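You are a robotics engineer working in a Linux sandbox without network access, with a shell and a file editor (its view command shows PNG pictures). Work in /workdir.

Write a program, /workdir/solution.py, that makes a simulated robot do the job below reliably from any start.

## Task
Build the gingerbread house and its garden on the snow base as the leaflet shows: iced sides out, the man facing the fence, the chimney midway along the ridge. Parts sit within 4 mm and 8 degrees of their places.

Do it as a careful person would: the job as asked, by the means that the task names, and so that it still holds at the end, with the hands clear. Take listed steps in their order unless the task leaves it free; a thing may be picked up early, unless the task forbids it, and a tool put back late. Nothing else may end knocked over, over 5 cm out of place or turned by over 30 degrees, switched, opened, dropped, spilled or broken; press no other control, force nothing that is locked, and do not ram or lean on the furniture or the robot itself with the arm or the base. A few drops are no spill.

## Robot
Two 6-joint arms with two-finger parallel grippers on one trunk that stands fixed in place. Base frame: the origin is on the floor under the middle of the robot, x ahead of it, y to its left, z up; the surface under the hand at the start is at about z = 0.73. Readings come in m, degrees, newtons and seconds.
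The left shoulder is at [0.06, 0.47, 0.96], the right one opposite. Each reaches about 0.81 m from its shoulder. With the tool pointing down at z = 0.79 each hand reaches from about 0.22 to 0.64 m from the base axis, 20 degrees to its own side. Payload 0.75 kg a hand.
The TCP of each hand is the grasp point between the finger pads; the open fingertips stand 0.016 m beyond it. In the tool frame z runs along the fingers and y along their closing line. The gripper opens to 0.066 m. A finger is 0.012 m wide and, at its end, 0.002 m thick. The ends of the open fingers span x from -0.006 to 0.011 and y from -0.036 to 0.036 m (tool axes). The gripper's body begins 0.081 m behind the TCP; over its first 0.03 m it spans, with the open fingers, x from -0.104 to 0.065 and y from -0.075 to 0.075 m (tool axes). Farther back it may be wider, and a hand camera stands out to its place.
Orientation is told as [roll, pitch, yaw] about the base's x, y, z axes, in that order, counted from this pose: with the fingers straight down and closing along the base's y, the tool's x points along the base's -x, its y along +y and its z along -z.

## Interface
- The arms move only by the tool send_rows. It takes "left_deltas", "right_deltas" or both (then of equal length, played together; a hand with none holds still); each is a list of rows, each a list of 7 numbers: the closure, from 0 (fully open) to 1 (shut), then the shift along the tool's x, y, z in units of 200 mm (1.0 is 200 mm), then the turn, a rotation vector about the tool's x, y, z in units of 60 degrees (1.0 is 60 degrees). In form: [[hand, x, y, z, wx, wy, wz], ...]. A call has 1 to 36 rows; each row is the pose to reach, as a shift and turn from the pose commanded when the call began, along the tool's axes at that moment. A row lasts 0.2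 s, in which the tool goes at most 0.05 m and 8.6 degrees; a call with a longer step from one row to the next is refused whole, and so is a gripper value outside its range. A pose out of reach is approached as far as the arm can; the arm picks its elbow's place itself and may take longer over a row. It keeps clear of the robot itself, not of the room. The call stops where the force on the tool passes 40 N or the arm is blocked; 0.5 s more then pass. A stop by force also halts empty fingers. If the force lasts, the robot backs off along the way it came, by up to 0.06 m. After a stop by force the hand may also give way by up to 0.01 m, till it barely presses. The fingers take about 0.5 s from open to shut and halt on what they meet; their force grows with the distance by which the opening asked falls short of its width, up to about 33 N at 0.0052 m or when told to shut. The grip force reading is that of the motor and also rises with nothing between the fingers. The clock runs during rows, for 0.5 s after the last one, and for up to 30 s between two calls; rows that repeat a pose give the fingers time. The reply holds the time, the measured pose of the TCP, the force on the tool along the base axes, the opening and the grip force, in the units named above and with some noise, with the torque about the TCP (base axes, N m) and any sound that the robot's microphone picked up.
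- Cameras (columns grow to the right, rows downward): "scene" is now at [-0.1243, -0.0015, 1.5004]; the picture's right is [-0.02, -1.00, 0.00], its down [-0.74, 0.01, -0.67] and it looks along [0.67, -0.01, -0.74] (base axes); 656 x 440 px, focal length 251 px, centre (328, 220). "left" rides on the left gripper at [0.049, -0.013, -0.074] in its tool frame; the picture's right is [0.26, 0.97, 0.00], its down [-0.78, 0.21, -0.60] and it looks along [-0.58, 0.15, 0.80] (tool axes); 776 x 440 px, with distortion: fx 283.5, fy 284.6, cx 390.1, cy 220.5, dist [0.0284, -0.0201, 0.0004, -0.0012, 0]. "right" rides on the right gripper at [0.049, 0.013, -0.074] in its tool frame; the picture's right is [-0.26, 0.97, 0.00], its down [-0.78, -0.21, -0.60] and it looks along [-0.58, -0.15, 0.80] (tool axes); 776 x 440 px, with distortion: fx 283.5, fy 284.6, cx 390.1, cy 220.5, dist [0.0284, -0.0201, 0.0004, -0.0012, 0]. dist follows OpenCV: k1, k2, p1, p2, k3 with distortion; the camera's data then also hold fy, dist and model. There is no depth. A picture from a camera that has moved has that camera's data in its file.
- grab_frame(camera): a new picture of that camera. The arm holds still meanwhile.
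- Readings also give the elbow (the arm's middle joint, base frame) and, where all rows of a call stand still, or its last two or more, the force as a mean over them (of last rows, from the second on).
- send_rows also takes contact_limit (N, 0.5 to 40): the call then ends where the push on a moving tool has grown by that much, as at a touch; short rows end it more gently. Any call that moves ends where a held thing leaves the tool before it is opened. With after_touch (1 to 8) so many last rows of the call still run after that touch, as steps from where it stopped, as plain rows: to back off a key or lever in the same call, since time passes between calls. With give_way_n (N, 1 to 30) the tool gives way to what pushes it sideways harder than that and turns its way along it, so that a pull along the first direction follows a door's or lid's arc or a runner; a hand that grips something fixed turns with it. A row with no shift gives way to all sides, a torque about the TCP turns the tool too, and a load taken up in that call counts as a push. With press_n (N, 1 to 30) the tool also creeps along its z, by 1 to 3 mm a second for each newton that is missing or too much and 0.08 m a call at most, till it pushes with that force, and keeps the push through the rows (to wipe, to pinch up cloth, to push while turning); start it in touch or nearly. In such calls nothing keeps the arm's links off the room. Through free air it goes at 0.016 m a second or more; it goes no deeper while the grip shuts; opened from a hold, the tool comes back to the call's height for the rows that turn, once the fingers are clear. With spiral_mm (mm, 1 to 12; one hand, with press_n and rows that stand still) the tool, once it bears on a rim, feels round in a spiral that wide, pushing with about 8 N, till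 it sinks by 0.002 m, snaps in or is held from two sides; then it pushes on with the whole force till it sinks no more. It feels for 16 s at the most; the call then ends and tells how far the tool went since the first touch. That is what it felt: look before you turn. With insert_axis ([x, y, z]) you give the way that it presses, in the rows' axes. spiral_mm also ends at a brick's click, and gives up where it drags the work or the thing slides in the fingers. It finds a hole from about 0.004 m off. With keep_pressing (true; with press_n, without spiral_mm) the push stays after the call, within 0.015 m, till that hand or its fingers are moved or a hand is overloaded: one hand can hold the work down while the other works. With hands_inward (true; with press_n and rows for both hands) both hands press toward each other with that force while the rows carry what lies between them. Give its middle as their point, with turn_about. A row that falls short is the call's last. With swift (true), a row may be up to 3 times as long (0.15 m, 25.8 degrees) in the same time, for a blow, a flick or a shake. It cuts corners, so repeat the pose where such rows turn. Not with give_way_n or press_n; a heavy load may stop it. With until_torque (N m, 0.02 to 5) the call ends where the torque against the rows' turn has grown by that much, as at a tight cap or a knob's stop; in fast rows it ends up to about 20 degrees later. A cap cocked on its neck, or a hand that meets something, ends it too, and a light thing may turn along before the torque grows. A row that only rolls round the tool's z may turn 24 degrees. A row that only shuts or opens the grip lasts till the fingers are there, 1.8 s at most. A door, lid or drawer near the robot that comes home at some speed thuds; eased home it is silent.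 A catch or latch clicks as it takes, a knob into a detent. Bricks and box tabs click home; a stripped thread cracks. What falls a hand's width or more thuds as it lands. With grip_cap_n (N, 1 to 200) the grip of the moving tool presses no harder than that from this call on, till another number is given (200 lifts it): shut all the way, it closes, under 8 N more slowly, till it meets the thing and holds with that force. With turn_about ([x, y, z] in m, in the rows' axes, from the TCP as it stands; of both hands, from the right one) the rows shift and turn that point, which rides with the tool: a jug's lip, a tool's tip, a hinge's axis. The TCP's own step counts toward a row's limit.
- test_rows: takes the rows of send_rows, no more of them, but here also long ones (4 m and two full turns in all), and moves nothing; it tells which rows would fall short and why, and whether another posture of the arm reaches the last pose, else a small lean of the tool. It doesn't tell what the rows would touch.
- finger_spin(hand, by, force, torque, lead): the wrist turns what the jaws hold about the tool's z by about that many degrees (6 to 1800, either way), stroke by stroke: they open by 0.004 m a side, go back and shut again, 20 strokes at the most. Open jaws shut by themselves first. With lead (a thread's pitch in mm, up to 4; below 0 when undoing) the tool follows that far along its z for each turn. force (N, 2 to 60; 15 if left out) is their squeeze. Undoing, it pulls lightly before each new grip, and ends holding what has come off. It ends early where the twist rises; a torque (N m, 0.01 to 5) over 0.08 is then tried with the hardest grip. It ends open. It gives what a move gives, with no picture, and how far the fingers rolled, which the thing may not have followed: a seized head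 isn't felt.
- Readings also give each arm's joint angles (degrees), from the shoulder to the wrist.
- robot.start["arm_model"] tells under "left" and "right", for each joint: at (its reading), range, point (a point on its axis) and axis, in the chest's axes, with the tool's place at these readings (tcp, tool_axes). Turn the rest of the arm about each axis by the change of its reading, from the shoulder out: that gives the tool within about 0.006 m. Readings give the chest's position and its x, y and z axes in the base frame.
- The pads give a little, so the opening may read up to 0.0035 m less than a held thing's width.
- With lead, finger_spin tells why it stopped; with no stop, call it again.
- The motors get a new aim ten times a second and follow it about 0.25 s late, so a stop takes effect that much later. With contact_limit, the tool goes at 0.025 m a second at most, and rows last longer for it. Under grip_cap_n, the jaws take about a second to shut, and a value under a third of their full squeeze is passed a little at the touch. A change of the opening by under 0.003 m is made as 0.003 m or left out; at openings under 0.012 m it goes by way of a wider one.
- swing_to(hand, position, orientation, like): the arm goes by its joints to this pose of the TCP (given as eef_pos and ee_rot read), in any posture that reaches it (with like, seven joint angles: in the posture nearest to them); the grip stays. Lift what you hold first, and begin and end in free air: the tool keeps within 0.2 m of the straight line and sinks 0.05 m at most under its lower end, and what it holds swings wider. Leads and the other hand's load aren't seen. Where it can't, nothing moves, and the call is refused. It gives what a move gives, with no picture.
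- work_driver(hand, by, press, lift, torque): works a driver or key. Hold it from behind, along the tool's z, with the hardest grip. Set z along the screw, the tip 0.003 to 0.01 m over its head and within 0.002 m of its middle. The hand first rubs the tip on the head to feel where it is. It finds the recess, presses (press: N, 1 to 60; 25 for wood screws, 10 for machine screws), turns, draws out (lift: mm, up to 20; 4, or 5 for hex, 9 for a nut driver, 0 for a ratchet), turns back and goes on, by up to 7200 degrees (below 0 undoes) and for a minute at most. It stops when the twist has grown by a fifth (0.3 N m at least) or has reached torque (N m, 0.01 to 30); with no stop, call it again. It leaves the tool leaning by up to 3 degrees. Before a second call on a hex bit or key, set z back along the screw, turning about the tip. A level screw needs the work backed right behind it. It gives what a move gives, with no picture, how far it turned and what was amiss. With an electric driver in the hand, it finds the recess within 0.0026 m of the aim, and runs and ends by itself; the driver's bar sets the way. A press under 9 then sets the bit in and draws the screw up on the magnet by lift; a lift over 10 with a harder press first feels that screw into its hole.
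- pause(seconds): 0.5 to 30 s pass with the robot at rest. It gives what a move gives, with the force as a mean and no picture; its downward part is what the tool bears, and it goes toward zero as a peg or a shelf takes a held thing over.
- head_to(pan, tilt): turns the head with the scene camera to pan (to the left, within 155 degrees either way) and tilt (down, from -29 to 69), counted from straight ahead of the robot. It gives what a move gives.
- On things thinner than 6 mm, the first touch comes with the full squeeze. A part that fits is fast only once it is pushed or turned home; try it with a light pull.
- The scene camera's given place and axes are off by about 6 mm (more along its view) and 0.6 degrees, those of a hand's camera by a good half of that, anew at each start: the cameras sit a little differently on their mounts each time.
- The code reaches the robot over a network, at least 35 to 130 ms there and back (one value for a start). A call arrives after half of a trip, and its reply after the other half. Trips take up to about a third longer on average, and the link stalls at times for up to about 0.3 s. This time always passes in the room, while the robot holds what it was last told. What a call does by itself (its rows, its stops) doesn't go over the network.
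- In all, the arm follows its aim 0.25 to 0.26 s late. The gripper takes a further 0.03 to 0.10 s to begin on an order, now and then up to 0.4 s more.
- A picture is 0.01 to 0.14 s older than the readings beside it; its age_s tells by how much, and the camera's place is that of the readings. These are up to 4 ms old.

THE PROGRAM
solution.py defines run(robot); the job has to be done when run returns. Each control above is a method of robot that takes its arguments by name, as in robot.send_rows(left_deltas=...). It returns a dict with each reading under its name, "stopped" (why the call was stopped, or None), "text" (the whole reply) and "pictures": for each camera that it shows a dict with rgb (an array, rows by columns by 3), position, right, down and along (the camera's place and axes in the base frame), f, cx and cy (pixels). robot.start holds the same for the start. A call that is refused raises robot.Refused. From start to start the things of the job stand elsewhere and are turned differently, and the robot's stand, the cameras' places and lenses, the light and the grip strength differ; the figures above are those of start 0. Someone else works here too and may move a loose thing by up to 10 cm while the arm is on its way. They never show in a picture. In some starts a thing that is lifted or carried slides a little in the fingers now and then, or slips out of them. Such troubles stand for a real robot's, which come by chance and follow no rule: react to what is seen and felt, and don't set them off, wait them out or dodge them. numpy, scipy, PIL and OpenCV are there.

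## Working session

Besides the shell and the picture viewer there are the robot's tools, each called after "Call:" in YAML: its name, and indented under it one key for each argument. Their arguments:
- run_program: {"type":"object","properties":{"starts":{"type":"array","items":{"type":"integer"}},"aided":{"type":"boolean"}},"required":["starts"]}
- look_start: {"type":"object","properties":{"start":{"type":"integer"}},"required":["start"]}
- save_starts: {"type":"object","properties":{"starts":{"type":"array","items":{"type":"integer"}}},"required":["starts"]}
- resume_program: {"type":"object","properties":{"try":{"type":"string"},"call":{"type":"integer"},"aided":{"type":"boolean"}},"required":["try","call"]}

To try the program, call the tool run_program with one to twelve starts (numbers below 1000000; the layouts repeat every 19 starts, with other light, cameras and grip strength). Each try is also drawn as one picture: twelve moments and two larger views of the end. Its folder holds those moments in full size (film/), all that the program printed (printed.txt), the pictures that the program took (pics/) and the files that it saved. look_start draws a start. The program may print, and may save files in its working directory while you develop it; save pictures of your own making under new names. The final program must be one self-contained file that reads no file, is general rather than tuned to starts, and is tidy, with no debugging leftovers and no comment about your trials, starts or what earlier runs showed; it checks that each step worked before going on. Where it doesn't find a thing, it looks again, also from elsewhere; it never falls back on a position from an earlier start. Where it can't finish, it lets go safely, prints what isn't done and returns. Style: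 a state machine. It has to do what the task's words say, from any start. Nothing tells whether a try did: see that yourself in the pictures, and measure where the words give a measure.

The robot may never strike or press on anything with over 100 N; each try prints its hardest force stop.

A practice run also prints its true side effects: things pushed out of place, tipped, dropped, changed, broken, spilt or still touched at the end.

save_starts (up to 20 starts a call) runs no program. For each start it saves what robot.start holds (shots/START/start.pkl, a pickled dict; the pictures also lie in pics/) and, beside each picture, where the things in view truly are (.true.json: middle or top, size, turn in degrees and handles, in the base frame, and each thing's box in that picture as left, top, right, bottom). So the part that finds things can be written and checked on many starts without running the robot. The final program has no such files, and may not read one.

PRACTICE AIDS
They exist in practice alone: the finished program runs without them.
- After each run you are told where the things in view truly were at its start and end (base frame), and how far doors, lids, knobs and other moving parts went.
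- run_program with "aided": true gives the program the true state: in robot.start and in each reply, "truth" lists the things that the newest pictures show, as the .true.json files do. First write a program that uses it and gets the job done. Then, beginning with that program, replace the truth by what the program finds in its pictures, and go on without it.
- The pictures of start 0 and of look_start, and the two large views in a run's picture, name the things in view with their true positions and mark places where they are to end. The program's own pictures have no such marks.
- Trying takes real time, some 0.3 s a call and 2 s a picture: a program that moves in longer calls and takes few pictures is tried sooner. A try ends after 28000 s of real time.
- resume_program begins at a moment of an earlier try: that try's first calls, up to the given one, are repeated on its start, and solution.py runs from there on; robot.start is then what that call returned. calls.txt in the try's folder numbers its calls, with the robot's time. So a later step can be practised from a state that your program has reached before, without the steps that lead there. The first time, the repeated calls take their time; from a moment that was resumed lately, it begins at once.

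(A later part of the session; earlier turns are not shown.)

```bash
cd /workdir && cat src/f_motion.py
```

```text
# ---------------------------------------------------------------- driving the arms

class Dropped(Exception):
    """What a hand held has left it."""


class Blocked(Exception):
    """A move was stopped."""


class NoWay(Blocked):
    """No way was found for a move, so it wasn't begun."""


def read_joints(reply, hand):
    """Joint angles, sharpened by the finer reading of the tool's pose."""
    q = np.radians(np.delete(reply[hand + "_joint angles"], 2)) * JOINT_SIGNS[hand]
    turned = Rotation.from_euler("xyz", reply[hand + "_ee_rot"], degrees=True).as_matrix()
    tool, model = pose(turned @ FINGERS_DOWN, np.array(reply[hand + "_eef_pos"]) * 1000), forward(hand, q)
    weights = np.repeat([1 / 0.1, 1 / np.radians(0.05)], 3)
    slopes = adjoint(inverse(model)) @ joint_twists(hand, q) * weights[:, None]
    system = np.r_[slopes, np.eye(6) / np.radians(0.04)]
    return q + np.linalg.lstsq(system, np.r_[to_twist(inverse(model) @ tool) * weights, np.zeros(6)])[0]


def lag(hand, q, way):
    """How far each joint's aim must lie from where it is to stop, given its way (-1, 0 or 1)."""
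    tool, points, _ = chain(hand, q)
    levers = np.diff([points[1], points[2], points[3], tool[:3, 3]], axis=0) @ spin(Z * q[0])[:, 0]
    load = levers @ (1, 0.7, 0.15) / 1000
    ahead = np.array([0.12, 0.15 - 1.2 * load, -0.15, 0.15, 0.12, 0.1])
    back = np.array([-0.12, -0.35 - 4.0 * load, -0.75, -0.15, -0.24, -0.1])
    return np.radians((ahead + back) / 2 + way * (ahead - back) / 2)


def rows_between(hand, a, b, pace):
    """How many rows (a fraction) the way between two joint poses takes at a pace in mm a row."""
    distance, angle = gap(forward(hand, a), forward(hand, b))
    return max(distance / pace, angle / 7.0, np.degrees(np.abs(b - a).max()) / 9.0)


def paced(hand, path, pace):
    """Resamples a path of joint poses into rows that start and end gently."""
    marks = np.cumsum([0] + [rows_between(hand, a, b, pace) + 1e-9 for a, b in zip(path, path[1:])])
    ramp = [0.35, 0.7] if marks[-1] > 2.5 else []
    steps = np.array(ramp + [1] * max(1, int(np.ceil(marks[-1] - 2 * sum(ramp)))) + ramp[::-1])
    at = np.cumsum(steps) / steps.sum() * marks[-1]
    return list(np.array([np.interp(at, marks, column) for column in np.array(path).T]).T)


class Rig:
    """Plays joint paths on the robot, making up for the joints' sag and friction."""

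    def __init__(self, robot, world):
        self.robot, self.world = robot, world
        self.closure = dict.fromkeys(HANDS, 0.0)
        self.way = {name: np.zeros(6) for name in HANDS}
        self.note(robot.start)
        self.aim = {name: self.resting_aim(hand) for name, hand in world.hands.items()}
        for name, hand in world.hands.items():
            hand.view = View(robot.start["pictures"][name])

    def note(self, reply):
        for name, hand in self.world.hands.items():
            hand.place_at(read_joints(reply, name))
            hand.opening, hand.squeeze = reply[name + "_opening"] * 1000, reply[name + "_gripper_force"]

    def resting_aim(self, hand):
        return hand.joints.read + lag(hand.name, hand.joints.read, self.way[hand.name])

    def aims_for(self, hand, path):
        aims, last, way = [], hand.joints.read.copy(), self.way[hand.name]
        for q in path:
            changed = ((q - last) * way > 0) | (np.abs(q - last) > np.radians(0.12))
            way[changed], last[changed] = np.sign(q - last)[changed], q[changed]
            aims.append(q + lag(hand.name, q, way))
        return aims

    def play(self, paths, free=True, shakes=None):
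        """Moves hands through rows of joint poses; in free air it learns from where they stop."""
        if any(q is None for path in paths.values() for q in path):
            raise NoWay("out of reach")
        count = max(len(path) for path in paths.values())
        before = {hand: hand.joints.read for hand in paths}
        aims = {hand: np.array(self.aims_for(hand, path + path[-1:] * (count - len(path))))
                + (0 if shakes is None else shakes) for hand, path in paths.items()}
        self.send(aims)
        for hand in paths:
            moved = np.abs(hand.joints.read - before[hand]) > np.radians(0.15)
            error = self.resting_aim(hand) - self.aim[hand.name]
            slack = np.abs(lag(hand.name, hand.joints.read, 1) - lag(hand.name, hand.joints.read, -1))
            stuck = np.where(error * self.way[hand.name] < 0, error, error - error.clip(-slack, slack))
            self.aim[hand.name] = self.aim[hand.name] + free * 0.7 * np.where(moved, error, stuck)

    def send(self, aims):
        rows, last = {hand: [] for hand in aims}, {hand: self.aim[hand.name] for hand in aims}
        for step in zip(*aims.values()):
            sizes = [gap(forward(hand.name, last[hand]), forward(hand.name, q)) for hand, q in zip(aims, step)]
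            parts = int((np.array(sizes) / (48, 8.2)).max()) + 1
            for hand, q in zip(aims, step):
                rows[hand] += list(np.linspace(last[hand], q, parts + 1)[1:])
                last[hand] = q
        for first in range(0, len(rows[hand]), 36):
            self.call({hand: some[first:first + 36] for hand, some in rows.items()})

    def call(self, aims, **options):
        deltas = {}
        for hand, some in aims.items():
            origin = inverse(forward(hand.name, self.aim[hand.name]))
            units = np.repeat([200, np.radians(60)], 3)
            deltas[hand.name + "_deltas"] = [
                [self.closure[hand.name], *(to_twist(origin @ forward(hand.name, q)) / units).tolist()] for q in some]
            self.aim[hand.name] = some[-1]
        try:
            reply = self.robot.send_rows(**deltas, **options)
        except self.robot.Refused as refusal:
            reply = dict(self.robot.pause(seconds=0.5), stopped=str(refusal))
        self.note(reply)
        trouble = reply["stopped"]
        for hand in aims:
            if reply["stopped"] or hand.name + " hand out of reach" in reply["text"]:
                short = gap(forward(hand.name, self.aim[hand.name]), forward(hand.name, self.resting_aim(hand)))
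                trouble = trouble or (short[0] > 10 or short[1] > 4) and "the arm fell short"
                self.way[hand.name][:] = 0
                self.aim[hand.name] = self.resting_aim(hand)
        if self.world.holder() and not any(hand.held and hand.grips() for hand in self.world.hands.values()):
            raise Dropped()
        if trouble:
            raise Blocked(trouble)

    def set_opening(self, hand, opening):
        """The fingers go to this opening during the hand's next move."""
        self.closure[hand.name] = float(np.clip(1 - opening / FULL_OPENING, 0, 1))

    def grip(self, hand, opening, **options):
        self.set_opening(hand, opening)
        self.call({hand: [self.aim[hand.name]]}, **options)

    def line(self, hand, goal, start=None):
        """Joint poses along a straight line of the tool."""
        origin = hand.tool.world() if start is None else start
        count = int(max(np.array(gap(origin, goal)) / (10, 4))) + 1
        path = [hand.solve(blend(origin, goal, k / count)) for k in range(count + 1)]
        path[0] = hand.joints.read if start is None else path[0]
        if any(q is None for q in path) or np.abs(np.diff(path, axis=0)).max() > 1.5:
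            raise NoWay("out of reach")
        return path

    def glide(self, hand, goal, pace=12.0, free=True):
        self.play({hand: paced(hand.name, self.line(hand, goal), pace)}, free)

    def settle(self, hand, tool, point, tolerance, tries=3):
        """Corrects the tool's pose until a point on it is within a tolerance along its axes."""
        for _ in range(tries):
            miss = carry(inverse(tool) @ hand.tool.world(), point) - point
            if (np.abs(miss) < tolerance).all():
                break
            self.glide(hand, tool, pace=4.0)

    def step(self, hand, step, rows=1):
        """Turns some joints a little; the others' aims go to the middle of their friction, so that they stay put."""
        before = self.resting_aim(hand)
        self.way[hand.name] = np.sign(step) * (np.abs(step) > np.radians(0.02))
        start = self.aim[hand.name] + self.resting_aim(hand) - before
        self.call({hand: list(np.linspace(start, start + step, rows + 1)[1:])})

    def nudge(self, hand, point, goal, ways, tolerance=0.6):
        """Brings a point on the tool onto a line or plane through a goal by the wrist, whose steps are the finest."""
        across = np.linalg.svd(np.array(ways))[2][len(ways):]
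        for _ in range(6):
            at = carry(hand.tool.world(), point)
            miss, slopes = across @ (goal - at), across @ hand.joints.slopes(at) * (0, 0, 0, 1, 1, 0)
            if np.linalg.norm(miss) < tolerance:
                break
            step = slopes.T @ np.linalg.solve(slopes @ slopes.T + 60 ** 2 * np.eye(len(miss)), miss)
            self.step(hand, 0.7 * step.clip(-0.012, 0.012))

    def sink(self, hand, point, distance):
        """Lowers a point by the shoulder alone, so that it keeps to a true arc."""
        self.step(hand, np.eye(6)[1] * distance / np.linalg.norm(hand.joints.slopes(point)[:, 1]), 4)

    def dip(self, hand, point, goal, beyond):
        """Sinks a point on the tool through a goal."""
        arc, pushes = hand.joints.slopes(goal)[:, 1], 0
        for _ in range(6):
            left = (goal - carry(hand.tool.world(), point)) @ unit(arc)
            pushes += left < 1
            if left < -0.7 * beyond or pushes > 2:
                break
            if left >= 1:
                self.nudge(hand, point, goal, [arc], 0.8)
            self.sink(hand, goal, min(left + beyond, 3.5))

    def look(self, hand):
        hand.view = View(self.robot.grab_frame(camera=hand.name)["pictures"][hand.name])
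        read = backward(hand.name, hand.view.stated @ inverse(camera_mount(hand.name)))
        if read is not None and np.abs(read - hand.joints.read).max() < np.radians(2):
            hand.place_at(read)

    def look_around(self, *pan_and_tilt):
        if pan_and_tilt:
            self.note(self.robot.head_to(pan=pan_and_tilt[0], tilt=pan_and_tilt[1]))
        head = self.world.head
        head.view = View(self.robot.grab_frame(camera="scene")["pictures"]["scene"])
        head.camera.settle(None, head.view.stated, spread((6, 6, 10), 0.6))
        return head
```

```bash
cd /workdir && cat src/g_planning.py
```

```text
# ---------------------------------------------------------------- planning

def leaned(hand, tool, pivot, most=50.0, elbow=34.0, hinge=None):
    """The pose, leaning toward the shoulder about a point as little as reach asks, and that lean."""
    axis = unit(np.cross(pivot - SHOULDER[hand.name], Z))
    axis = axis if hinge is None else hinge * np.sign(hinge @ axis)

    def reaches(angle):
        q = backward(hand.name, turn_about(pivot, axis, angle) @ tool)
        return q is not None and np.degrees(q[2]) >= elbow

    low, high = 0.0, 0.0 if reaches(0) else most
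    while high - low > 0.2:
        middle = (low + high) / 2
        low, high = (low, middle) if reaches(middle) else (middle, high)
    return turn_about(pivot, axis, high) @ tool, high


def above(hand, point, height, swivel=0.0):
    """A pose that looks down on a point, with the camera on the shoulder's side or swivelled."""
    outward = np.degrees(np.arctan2(*(point - SHOULDER[hand.name])[1::-1]))
    tool = shift(*point + Z * height) @ turn(Z, outward + swivel) @ pose(FINGERS_DOWN)
    return leaned(hand, tool, np.array(point, float), elbow=45.0)[0]


def gazing(hand, point, azimuth, elevation, distance, overhand=False):
    """A pose whose camera sees a point past the finger tips, from under the hand or over it."""
    eye = camera_mount(hand.name)[:3, 3]
    sight = unit(TIP - eye)
    slant = np.degrees(np.arctan2(-sight[0], sight[2])) * (1 if overhand else -1)
    tool = turn(Z, azimuth) @ turn(Y, elevation - 90 - slant) @ turn(Z, 180 * overhand) @ pose(FINGERS_DOWN)
    return shift(*point) @ tool @ shift(*-eye - distance * sight)


def strain(q):
    """A cost for a posture near the ends of the joints' ranges."""
    if joint_margin(q) < 0:
        return np.inf
    degrees = np.degrees(q)
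    return (max(0, 50 - degrees[2]) / 14) ** 2 + (max(0, 35 - degrees[4]) / 10) ** 2 \
        + (max(0, 12 - joint_margin(q)) / 6) ** 2 + (degrees[5] / 250) ** 2


class Obstacles:
    """Convex solids to keep clear of, each given as (pose, hulls)."""

    def __init__(self, solids):
        self.solids = [(inverse(place), hull, carry(place, hull.skin)) for place, hulls in solids for hull in hulls]
        self.bounds = np.array([(skin.min(0), skin.max(0)) for _, _, skin in self.solids])

    def clearance(self, solids, enough=20.0):
        """The least distance from other convex solids, up to enough."""
        least = enough
        for place, hulls in solids:
            into = inverse(place)
            for hull in hulls:
                corners = carry(place, hull.corners)
                apart = np.maximum(self.bounds[:, 0] - corners.max(0), corners.min(0) - self.bounds[:, 1])
                for k in np.flatnonzero(apart.max(1) < least):
                    frame, other, skin = self.solids[k]
                    least = min(least, hull.distance(carry(into, skin)).min(),
                                other.distance(carry(frame, corners)).min())
        return least


def scenery(world, but=()):
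    """All that stands on the table now."""
    return [(thing.world(), [thing.hull]) for thing in world.standing_things(but)] + [(np.eye(4), PLATFORM)]


def route(rig, hand, goal):
    """A joint path to a pose that keeps the arm and its load clear, no higher than need be."""
    start, other = hand.tool.world(), rig.world.other(hand)
    things, other_arm = Obstacles(scenery(rig.world, [hand.held])), Obstacles(other.body())
    berth = 8 if other.held else 20

    def room(tool):
        solids = hand.body(tool) + ([(tool @ hand.held.local, [hand.held.hull])] if hand.held else [])
        return min(things.clearance(solids), other_arm.clearance(solids, 20 + berth) - berth)

    def risk(path):
        """Whether a path touches something, and how much room it lacks for comfort."""
        lacks = []
        for tool in (hand.tool_at(q) for q in paced(hand.name, path, 12.0)):
            near = [(free, np.linalg.norm(tool[:2, 3] - end[:2, 3])) for end, free in ends]
            least = min([2.0] + [free - 4 + 0.1 * away for free, away in near])
            comfort = min([16.0] + [free - 1.5 + 0.25 * away for free, away in near])
            lacks.append(np.array([least, comfort]) - room(tool))
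        touch, lack = np.max(lacks, axis=0)
        return touch > 0, lack

    def via(tool, height, inward):
        if not height:
            return tool
        aside = inward * unit((SHOULDER[hand.name] - tool[:3, 3]) * (1, 1, 0))
        tool = shift(*aside + Z * max(0, height - tool[2, 3])) @ tool
        return leaned(hand, tool, tool[:3, 3], elbow=26.0)[0]

    if joint_margin(hand.solve(goal)) < -3:
        raise NoWay("out of reach")
    if not other.held and other_arm.clearance(hand.body(goal), berth) < berth:
        raise NoWay("the other arm is in the way")
    ends, options = [(start, room(start)), (goal, room(goal))], []
    heights = min(start[2, 3], goal[2, 3]) + np.arange(30, 300, 30)
    for leave, arrive, height in [(0, 0, 0), *product((0, 130), (0, 130), heights)]:
        try:
            path = rig.line(hand, via(start, height, leave))
            last = rig.line(hand, goal, start=via(goal, height, arrive))
        except NoWay:
            continue
        path += list(np.linspace(path[-1], last[0], 12)[1:-1]) + last
        if min(joint_margin(q) for q in path) > min(-3, joint_margin(path[0]) - 1):
            touches, lack = risk(path)
            options.append((touches, lack + (leave + arrive) / 130, len(options), path))
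            if not touches and lack <= 0 or height == heights[-1] and min(options)[:2] < (False, 5):
                break
    if not options or min(options)[0]:
        raise NoWay("no clear way")
    return min(options)[3]


class Spot:
    """Where a part goes and how it is held on its way there.

    It comes in along its own `way` from `hover` mm off, and its point `lead` engages over the last
    `depth` mm. The finger tips hold it `grip` mm above its foot. It fits onto its `mates`, and it
    is let go in the pose `let_go` so that the fingers clear the parts that stand `close`. One hand
    may put it in one of the `stopovers` for the other to take it from there.
    """

    def __init__(self, name, kind, local, hand, grip, depth=11.0, hover=28.0, way=-Y, lead=(0, -11, 0), mates=(),
                 spins=(0,)):
        self.name, self.kind, self.local, self.hand, self.grip = name, kind, local, hand, grip
        self.depth, self.hover, self.way, self.lead = depth, hover, way, np.array(lead, float)
        self.mates, self.spins, self.close, self.stopovers, self.let_go = mates, spins, (), (), np.eye(4)
        self.slant, self.most_tries = {"roof": (3.0, 7), "lollipop": (4.2, 22)}.get(kind, (6.0, 7))
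        self.part, self.done, self.tries = None, False, 0

    def variants(self):
        """The poses that look alike."""
        return [self.local @ turn(self.way, angle) for angle in self.spins]

    def nearest(self, local):
        return min(self.variants(), key=lambda variant: gap(variant, local)[1])

    def short(self, variant, back):
        """A variant's pose so far back from where it is let go."""
        return self.local @ shift(*-self.way * back) @ self.let_go @ inverse(self.local) @ variant

    def drift(self):
        """How far the parts that it fits onto stand beside their places, where it meets them."""
        point = carry(self.local, self.lead)
        drifts = [carry(mate.part.local @ inverse(mate.nearest(mate.part.local)), point) - point
                  for mate in self.mates]
        return np.mean(drifts or [np.zeros(3)], axis=0) * (1, 1, 0)

    def error(self, part, base):
        """The distance and angle by which a part is out of this place."""
        local = inverse(base.world()) @ part.world()
        twist = to_twist(inverse(self.nearest(local) @ shift(*part.middle)) @ local @ shift(*part.middle))
        if self.kind == "lollipop":
            twist[5] = 0
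        return np.linalg.norm(twist[:3]), np.degrees(np.linalg.norm(twist[3:]))


def leaflet():
    """The places on the base, in the order of the leaflet's steps."""
    sides, both_ways = {-1: "left", 1: "right"}, (0, 180)
    walls = [Spot(f"{sides[s]} wall", "wall", standing(45 * s, 35, 0, 90 * s), "left", 44) for s in sides]
    gables = [Spot(kind, kind, standing(0, y, 0, yaw), "left", 92, 33.0, 76.0, lead=(0, 16, 0), mates=walls, spins=spins)
              for kind, y, yaw, spins in (("back gable", 75, 180, (0,)), ("front gable", -5, 0, (0,)))]
    roofs = [Spot(f"{sides[s]} roof panel", "roof", on_slope(s), "left", grip, 10.0, way=-Z, lead=(0, 45, -3), mates=gables)
             for s, grip in zip(sides, (74, 80))]
    roofs[1].close, roofs[1].let_go = roofs[:1], turn_about((0, 10, -3), X, 6.5)
    chimney = Spot("chimney", "chimney", standing(0, 35, 113.5, 0), "right", 23, 9.0, lead=(0, 5, 0), mates=roofs,
                   spins=both_ways)
    forks = [Spot(f"{sides[s]} forked tree half", "forked tree", standing(102 * s, -40, 0, 0), "right", 16, spins=both_ways)
             for s in sides]
    points = [Spot(f"{sides[s]} pointed tree half", "pointed tree", standing(102 * s, -40, 0, 90), "right", 51, 24.0, 60.0,
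                   lead=(0, 14, 0), mates=[fork], spins=both_ways) for s, fork in zip(sides, forks)]
    for spot in points:
        spot.close, spot.let_go = spot.mates, shift(y=12)
    sweets = [Spot(f"{sides[s]} lollipop", "lollipop", shift(108 * s, 70, 46), "right", 0, 10.8, way=-Z, lead=(0, 0, -58),
                   spins=range(0, 360, 15)) for s in (1, -1)]
    sweets[0].stopovers = sweets[1:]
    for spot in sweets:
        spot.let_go = shift(z=1.2)
    man = Spot("man", "man", standing(-36, -52, 0, 0), "right", 33)
    man.let_go = turn_about((0, -5, 0), X, 5)
    fences = [Spot(f"{sides[s]} fence", "fence", standing(56 * s, -95, 0, 0), "right", 13) for s in sides]
    return walls + gables + roofs + [chimney] + forks + points + [man] + sweets + fences


class Grasp:
    """The tool's pose in a part's frame, and the part's width between the fingers.

    The tool may lean by `give` degrees to reach the part, and `sink` so far beyond it as to feel
    the top that it lies on. Only a `final` grasp puts a part in its place.
    """

    def __init__(self, tool, width, cost, play=16.0, give=0.0, sink=0.0, final=False):
        self.tool, self.width, self.cost, self.opening = tool, width, cost, width + play
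        self.give, self.sink, self.final = give, sink, final

    def depth(self, part):
        """How far the fingers reach over the part."""
        points = carry(inverse(self.tool), part.hull.skin)
        return TIP[2] - points[np.abs(points[:, 0]) < 30, 2].min()

    def sweep(self):
        """The gripper on the part, and on its way to and from it."""
        return [solid for back, opening in ((0, self.width), (0, self.opening), (25, self.opening))
                for solid in gripper(self.tool @ shift(z=-back), opening)]


ON_BALL = shift(-TIP[0], 0, -10)


def pinch(tips, bearing, facing):
    """The tool with its tips at a point of a plate's faces; at a bearing of 0 it comes from the top."""
    return shift(*tips) @ turn(Z, bearing) @ turn(X, 90) @ turn(Z, facing) @ shift(*-TIP)


def grasps(spot):
    """The ways to hold a part so that it can be put in this place."""
    if spot.kind == "lollipop":
        return [Grasp(turn(Z, twirl) @ turn(X, 180) @ turn(Y, -tilt) @ ON_BALL, 22.0, (tilt / 35) ** 2, final=True)
                for twirl in range(0, 360, 15) for tilt in range(0, 51, 10)]
    found = []
    for facing in (0, 90, 180, 270) if spot.kind == "chimney" else (0, 180):
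        width = (32.0 if facing % 180 else 24.0) if spot.kind == "chimney" else 6.0
        for tilt, higher in product(range(-40, 41, 5), (0, 5, 10) if spot.kind == "man" else (0,)):
            tool = pinch((0, spot.grip + higher), 0, facing) @ turn_about(TIP, Y, -tilt)
            cost = (tilt / (32 if tilt > 0 else 20)) ** 2 + (higher / 8) ** 2
            found.append(Grasp(tool, width, cost, give=10.0, final=True))
    return found


# Where a part that lies flat can be pinched by its edges: middle, closing direction, width, play.
EDGES = {"wall": [((s * 50.1, 48), 0, 11.8, 5.5) for s in (-1, 1)],
         "back gable": [((s * 54.6, 17), 0, 10.8, 5.5) for s in (-1, 1)],
         "roof": [((s * 51.1, 45), 0, 13.8, 5.5) for s in (-1, 1)],
         "forked tree": [((0, 22), 0, 43, 14), ((0, -7), 0, 28, 14)],
         "pointed tree": [((0, 22), 0, 43, 14), ((0, 41), 0, 30, 14)],
         "man": [((0, 32), 0, 39, 14), ((0, 47), 0, 19, 12), ((0, 4), 0, 28, 14),
                 *(((s * 15.5, 32), 90, 10, 11) for s in (-1, 1)), *(((s * 15, 18.5), 90, 37, 12) for s in (-1, 1))],
         "fence": [((x, 11), 90, 44, 14) for x in (-13, 0, 13)]}
EDGES["front gable"] = EDGES["back gable"] + [((s * 37, 18), 0, 46, 12) for s in (-1, 1)]


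def edge_grasps(part):
    found, angles = [], list(product(range(-40, 41, 10), range(-18, 19, 6), (0, 180), (0, 180)))
    for (middle, closing, width, play), (tilt, sway, side, flip) in product(EDGES.get(part.name, ()), angles):
        rise = np.sin(np.radians(np.abs([tilt, sway])))
        depth = 2.5 - 5.2 * rise[0] - (width + play) / 2 * rise[1]
        if (width + play / 2) * rise[1] < 3.5:
            tool = (shift(*middle) @ turn(Z, closing - 90 + flip) @ turn(Y, side) @ shift(z=depth)
                    @ turn(X, sway) @ turn(Y, tilt) @ shift(*-TIP))
            cost = 1 + (tilt / 25) ** 2 + (sway / 9) ** 2 + np.linalg.norm(middle - part.middle[:2]) / 30
            found.append(Grasp(tool, width, cost, play, sink=2.0))
    return found


def face_grasps(part):
    """Grasps of a part's faces, or of a lollipop's band from the side of its stick."""
    if part.name == "lollipop":
        return [Grasp(turn(Z, twirl) @ turn(X, 180) @ turn(Y, tilt) @ shift(z=4) @ shift(*-TIP), 22.0, 0.5, play=12.0)
                for twirl, tilt in product(range(0, 360, 15), range(120, 241, 15))]
    found, slab, steps = [], part.pieces[0], np.arange(-90.0, 90)
    for bearing, aside in product(range(0, 360, 30), range(-36, 37, 12)):
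        across, back = turn(Z, bearing)[:2, :2].T
        line = part.middle[:2] + aside * across - np.outer(steps, back)
        solid = np.all([slab.colour_at(slab.lower, line + side * across) >= 0 for side in (-3, 3)], axis=0)
        first, depth = solid.argmax(), 16 if part.radius < 50 else 22
        if solid[first:first + depth].all():
            cost = np.linalg.norm(line[first + depth] - part.middle[:2]) / 25
            found += [Grasp(pinch(line[first + depth], bearing, facing), slab.high - slab.low, cost, play=18.0)
                      for facing in (0, 180)]
    if part.name == "chimney":
        found += [Grasp(shift(y=26) @ turn(X, bearing) @ pinch((0, -3), 0, facing), 32.0, 0.5)
                  for bearing, facing in product(range(0, 360, 15), (90, 270))]
    return found


def ball_grasps(part):
    """Grasps of a lollipop's ball from above, however it lies. Its stick would break in a grip."""
< truncated lines 287-311 >
... part, and its lean: a plate in a slot follows a little of that."""
    tool = part.world() @ grasp.tool
    return leaned(hand, tool, carry(tool, TIP), grasp.give, 38.0, part.world()[:3, 0]) if grasp.give else (tool, 0.0)


def reaching(hand, part, grasp):
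    tool, lean = taking(hand, part, grasp)
    return grasp.cost + strain(hand.solve(tool)) + strain(hand.solve(shift(z=22) @ tool)) / 2 + (lean / 3) ** 2


def squeezing_in(hand, part, grasp, obstacles):
    tool = taking(hand, part, grasp)[0]
    return crowding(min(obstacles.clearance(hand.body(tool @ shift(z=-back), grasp.opening), 9) for back in (0, 20)))


def placing(world, hand, spot, grasp, obstacles):
    """The cost of putting a part in its place by a grasp, and the best of the place's variants."""
    options = []
    for local in spot.variants():
        tools = [world.base.world() @ spot.short(local, back) @ grasp.tool for back in (2, spot.depth + 18)]
        options.append((sum(strain(hand.solve(tool)) for tool in tools) * 0.75, local, tools[0]))
    cost, best = cheapest(options, lambda _, tool: crowding(obstacles.clearance(hand.body(tool, grasp.width + 8), 9)))
    return cost, best and best[0]


def final_grasps(world, hand, spot, obstacles):
    """The costs of and the grasps by which a hand can put a part in its place."""
    rated = [(grasp.cost + placing(world, hand, spot, grasp, obstacles)[0], grasp) for grasp in grasps(spot)]
    return sorted((entry for entry in rated if entry[0] < np.inf), key=lambda entry: entry[0])


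def plan_pick(world, part, spot, obstacles):
    """The cheapest way to take a part, as its cost and (hand, grasp); a final grasp if one will do."""
    def direct(hand, grasp):
        cost = squeezing_in(hand, part, grasp, obstacles)
        return cost + placing(world, hand, spot, grasp, obstacles)[0] if cost < np.inf else cost

    def rated(some):
        return [(reaching(hand, part, grasp) + world.rng.random() * spot.tries, hand, grasp)
                for hand, grasp in product(world.hands.values(), some)]

    best = cheapest(rated(grasps(spot)), direct)
    if best[0] < 25 or not any(final_grasps(world, hand, spot, obstacles) for hand in world.hands.values()):
        return best
    some = ball_grasps(part) if part.name == "lollipop" else edge_grasps(part) + face_grasps(part)
    cost, found = cheapest(rated(some), lambda hand, grasp: squeezing_in(hand, part, grasp, obstacles))
    return min(best, (cost + 25, found), key=lambda entry: entry[0])


def plan_handover(world, giver, spot, obstacles):
    """The other hand's grasp of the held part, and the pose in which the part is held out to it."""
    part, taker = giver.held, world.other(giver)
    hold = Grasp(inverse(part.local), giver.grasp.width, 0.0, giver.grasp.opening - giver.grasp.width)

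    def clash(holding, grasp):
        return crowding(holding.clearance(grasp.sweep(), 15) / 1.5 - 2)

    def taking_back(grasp):
        following = Obstacles(grasp.sweep())
        cost = cheapest(givers[:24], lambda final: clash(following, final))[0]
        return cost if part.name == "lollipop" else min(25, cost)

    takers, givers = (final_grasps(world, hand, spot, obstacles) for hand in (taker, giver))
    holding = Obstacles(hold.sweep())
    options = [(cost + clash(holding, grasp), grasp) for cost, grasp in takers]
    for grasp in face_grasps(part) if takers or givers else ():
        cost = grasp.cost + clash(holding, grasp) + 8
        if cost < np.inf:
            options.append((cost + taking_back(grasp), grasp))

    def meeting(grasp, place):
        arms = giver.body(place @ hold.tool), taker.body(place @ grasp.tool @ shift(z=-20))
        rooms = [Obstacles(arms[k]).clearance(arms[1 - k][-1:], 45) for k in (0, 1)]
        return crowding(min(*rooms, obstacles.clearance(arms[0] + arms[1], 45)) / 3 - 6)

    places = [pose(rotation, world.rng.uniform((290, -130, 890), (400, 130, 1030))) @ shift(*-part.middle)
              for rotation in Rotation.random(1200, random_state=world.rng).as_matrix()]
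    places = [(strain(giver.solve(place @ hold.tool)) + (place[2, 3] - 890) / 70, place) for place in places]
    places = [(cost + strain(giver.solve(place @ hold.tool @ shift(z=-50))), place) for cost, place in places if cost < 8]
    meetings = [(cost + more + sum(strain(taker.solve(place @ grasp.tool @ shift(z=-back))) for back in (0, 70)), grasp, place)
                for cost, grasp in sorted(options, key=lambda entry: entry[0])[:8] for more, place in places]
    return cheapest(meetings, meeting)[1]


def plan_set_down(world, hand):
    """The tool's pose that brings the held part down onto a free, level patch."""
    part, options = hand.held, []
    standing = Obstacles(scenery(world, [part, world.mat, world.table, world.base, *world.racks.values()])
                         + world.other(hand).body())
    everything = Obstacles(scenery(world, [part]))
    points = carry(world.mat.world(), lifted(np.mgrid[-120:121:40, -360:361:40].reshape(2, -1).T, 0))
    for point, swivel in product(np.c_[points[:, :2], world.heights(points[:, :2])], (-60, 0, 60)):
        tool = above(hand, point, 40.0, swivel)
        lowest = min(carry(tool @ part.local, part.hull.corners)[:, 2].min(), carry(tool, TIP)[2] - 3)
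        tool = shift(z=point[2] + 1.5 - lowest) @ tool
        options.append((strain(hand.solve(tool)) + np.linalg.norm((point - SHOULDER[hand.name])[:2]) / 100, tool))

    def crowded(tool):
        solids = hand.body(tool) + [(tool @ part.local, [part.hull])]
        return crowding(standing.clearance(solids, 72) / 8 - 1) if everything.clearance(solids, 1) > 0 else np.inf

    return cheapest(options, crowded)[1]


def plan_watch(world, worker, part, place, tools):
    """Poses for the idle hand, best first, whose camera adds to what the worker's tells of a part.

    The worker takes these tool poses, and holds the part at that place in the first of them.
    """
    watcher = world.other(worker)
    near_worker = Obstacles([solid for tool in tools for solid in worker.body(tool, worker.grasp.opening)])
    near_things = Obstacles(scenery(world))
    fixed = [(thing.world(), thing.pieces) for thing in world.things if thing.located and thing is not part]
    fixed += worker.body(tools[0])

    def information(hand, tool, more=()):
        into = inverse(tool @ hand.camera.local)
        others = [(into @ where, pieces) for where, pieces in [*fixed, *more]]
        return Outline(hand.view, into @ place, part.pieces, others, limit=80).information(into @ place)

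    known = information(worker, tools[0]) / 4 + np.linalg.inv(about(part.middle, spread(3, 5)))
    levers = np.array([adjoint(shift(*-corner))[:3] for corner in part.hull.corners])
    point, options = carry(place, part.middle) - 12 * Z, []
    views = product(range(0, 360, 20), (22, 32, 42), (165, 200, 245, 290), (False, True))
    for k, tool in enumerate([watcher.tool.world()] + [gazing(watcher, point, *view) for view in views]):
        cost = strain(watcher.solve(tool)) / 2 + 0.7 * bool(k)
        if cost < np.inf:
            body = watcher.body(tool, FULL_OPENING)
            cost += crowding((near_worker.clearance(body, 45) - 20) / 2.5) + crowding(near_things.clearance(body, 30) - 18)
        if cost < 8:
            doubt = np.linalg.inv(known + information(watcher, tool, body))
            options.append((cost + 2 * np.log(np.einsum("pij,jk,pik->p", levers, doubt, levers).mean()), k, tool))
    return [tool for _, _, tool in sorted(options)]


def in_sight(view, solids, points):
    """Which points, given like the solids in a camera's frame, it shows well."""
    shown = (points[:, 2] > 40) & view.inside(view.pixels(points), 25) & (np.linalg.norm(points, axis=1) < 420)
    shown[shown] = cast(points[shown], solids)[0] > 0.98
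    return shown


def plan_look(world, points, weights, earlier=()):
    """Hands and poses, best first, that show the most weight of some points, from a new side."""
    points, weights = points[np.argsort(-weights)[:250]], np.sort(weights)[::-1][:250]
    nearness = np.exp(-(np.linalg.norm(points[:, None] - points, axis=-1) / 90) ** 2)
    target, options = points[(nearness @ weights).argmax()], []
    things = [(thing.world(), thing.pieces) for thing in world.standing_things([world.table, world.backdrop])]
    obstacles = Obstacles(scenery(world))
    for hand, *view in product(world.hands.values(), range(0, 360, 30), (40, 60, 80), (195, 260), (False, True)):
        tool = gazing(hand, target, *view)
        cost = strain(hand.solve(tool)) / 2 + view[2] / 130 + (80 - view[1]) / 60
        if cost < 8:
            body, camera = hand.body(tool, FULL_OPENING), tool @ hand.camera.local
            cost += crowding(obstacles.clearance(body, 30) - 18)
            cost += sum(4 * np.exp((unit(eye - target) @ unit(camera[:3, 3] - target) - 1) * 6) for eye in earlier)
        if cost < 12:
            solids = [(inverse(camera) @ place, pieces) for place, pieces in things + body]
            shown = in_sight(hand.view, solids, carry(inverse(camera), points))
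            options.append((cost - 6 * np.log(weights @ shown + 1e-9), len(options), hand, tool))
    return [option[2:] for option in sorted(options)]


class Search:
    """Points on the table, weighted by how likely a missing part is to lie there unseen."""

    def __init__(self, world, part, overview):
        grid = carry(world.mat.world(), lifted(np.mgrid[-200:241:16, -480:481:16].reshape(2, -1).T, 0))[:, :2]
        self.part, self.points = part, np.c_[grid, world.heights(grid) + 6]
        self.least = 60 if part.name == "lollipop" else part.radius ** 2 / 8
        self.cameras, self.patches, self.clues = [], [], None
        self.weights = self.round(part.centre(), 60)
        for _, point in overview.blobs(part.colour, 2 * self.least):
            self.weights += self.round(point, 25) * 3

    def round(self, point, radius):
        return 1 / (1 + (np.linalg.norm((self.points - point)[:, :2], axis=1) / radius) ** 2) ** 2

    def take_in(self, clues):
        """Ticks off what a picture shows; tells whether it holds a new patch of the part's colour."""
        self.clues = clues
        self.cameras.append(clues.camera)
        self.weights[in_sight(clues.view, clues.solids, carry(inverse(clues.camera), self.points))] *= 0.05
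        patches = [point for _, point in sorted(clues.blobs(self.part.colour, self.least), key=lambda blob: -blob[0])
                   if self.round(point, 20).max() > 0.5 and all(np.linalg.norm(point - old) > 25 for old in self.patches)]
        self.patches += patches[:1]
        return bool(patches)


# The base is slid into each arm's reach by shut finger tips that sit in two of its free slots.

PINS = {side: [np.array([side * 106, -40, -6.0]), np.array([side * 68, -95, -6.0])] for side in (-1, 1)}
STAGES = {"left": (112.0, -90.0), "right": (0.0, -38.0)}


def stage(world, name):
    """Where the base has to be for one hand to build on it."""
    mat, (y, yaw) = world.mat.world(), STAGES[name]
    x = max(425.0, mat[0, 3] - MAT_SIZE[0] / 2 + 68)
    return shift(x, y, mat[2, 3] + BASE_THICKNESS) @ turn(Z, yaw)


def slide_path(world, start, goal, swing):
    """Poses of the base on its way to a goal's position, turning by a swing and keeping between the racks."""
    low, high = (pick(carry(world.racks[name].world(), world.racks[name].hull.corners)[:, 1])
                 for pick, name in ((max, "garden rack"), (min, "plate rack")))
    count, path = int(max(abs(swing) / 4, gap(start, goal)[0] / 9)) + 2, []
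    for k in np.linspace(0, 1, count):
        turned = turn(Z, swing * k) @ pose(start[:3, :3])
        half = carry(turned, world.base.hull.corners)[:, 1].max() + 8
        x, y, z = start[:3, 3] + (goal[:3, 3] - start[:3, 3]) * (k, k, 0)
        path.append(shift(x, y + (np.clip(y, low + half, high - half) - y) * min(1, 6 * k), z) @ turned)
    return path


class Pin:
    """How one hand's shut fingers stand in a slot of the base."""

    def __init__(self, hand, point, flip, tilt, sway):
        self.hand, self.point = hand, point
        self.cost = (tilt / 25) ** 2 + (sway / 10) ** 2
        self.local = (shift(*point) @ turn(X, sway) @ turn(Y, tilt * np.sign(point[0])) @ turn(Z, flip)
                      @ pose(FINGERS_DOWN) @ shift(*-TIP))

    def tool(self, base):
        return leaned(self.hand, base @ self.local, carry(base, self.point), 40.0, 42.0)[0]

    def rate(self, path, built):
        """Adds the cost of following the base, on which the built parts stand."""
        self.tools = [self.tool(base) for base in path]
        joints = [self.hand.solve(tool) for tool in self.tools]
        self.cost += max(strain(q) for q in joints)
        if self.cost < np.inf:
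            in_base = [inverse(base) @ tool for base, tool in zip(path, self.tools)]
            self.cost += max((tool[1, 2] / 0.25) ** 2 + (tool[0, 2] / 0.5) ** 2 for tool in in_base)
            self.cost += crowding(min(built.clearance(gripper(tool, 0.0), 14) for tool in in_base) - 5)
            self.cost += np.inf if np.abs(np.diff(joints, axis=0)).max() > 2 else 0
        return self


def plan_slide(world, goal, spots):
    """A path of the base toward a goal, as far as two pins can take it, and those pins."""
    start, options = world.base.world(), []
    placed = [(spot.part.local, [spot.part.hull]) for spot in spots if spot.done]
    built = Obstacles(placed + [(shift(z=-100), [world.base.hull])])
    free = {side: [point for point in points if built.clearance([(shift(*point), FINGERS[1][:1])]) > 0]
            for side, points in PINS.items()}
    wanted = wrap(heading(goal) - heading(start))
    for share in (1, 0.75, 0.5, 0.33, 0.2, -0.4):
        if abs(wanted * share) > 115 or share < 0 and abs(wanted) < 130:
            continue
        path = slide_path(world, start, goal, wanted * share)
        few = [path[k] for k in np.linspace(0, len(path) - 1, 4).astype(int)]
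        for side in (-1, 1):
            left, right = (sorted((Pin(hand, point, flip, tilt, sway).rate(few, built) for point in free[s]
                                   for flip in (0, 180) for tilt in (0, 15, 30) for sway in (0, 12)),
                                  key=lambda pin: pin.cost)[:8]
                           for hand, s in zip(world.hands.values(), (side, -side)))
            for a, b in ((a, b) for a in left for b in right if a.cost + b.cost < np.inf):
                room = min(Obstacles(gripper(one, 0.0)).clearance(gripper(two, 0.0), 50)
                           for one, two in zip(a.tools, b.tools))
                cost = a.cost + b.cost + crowding((room - 20) / 3) + 12 * (1 - share)
                options.append((cost + 300 / np.linalg.norm(a.point - b.point), len(options), path, (a, b)))
    if not options or min(options)[0] == np.inf:
        raise NoWay("the base is out of reach")
    return min(options)[2:]
```

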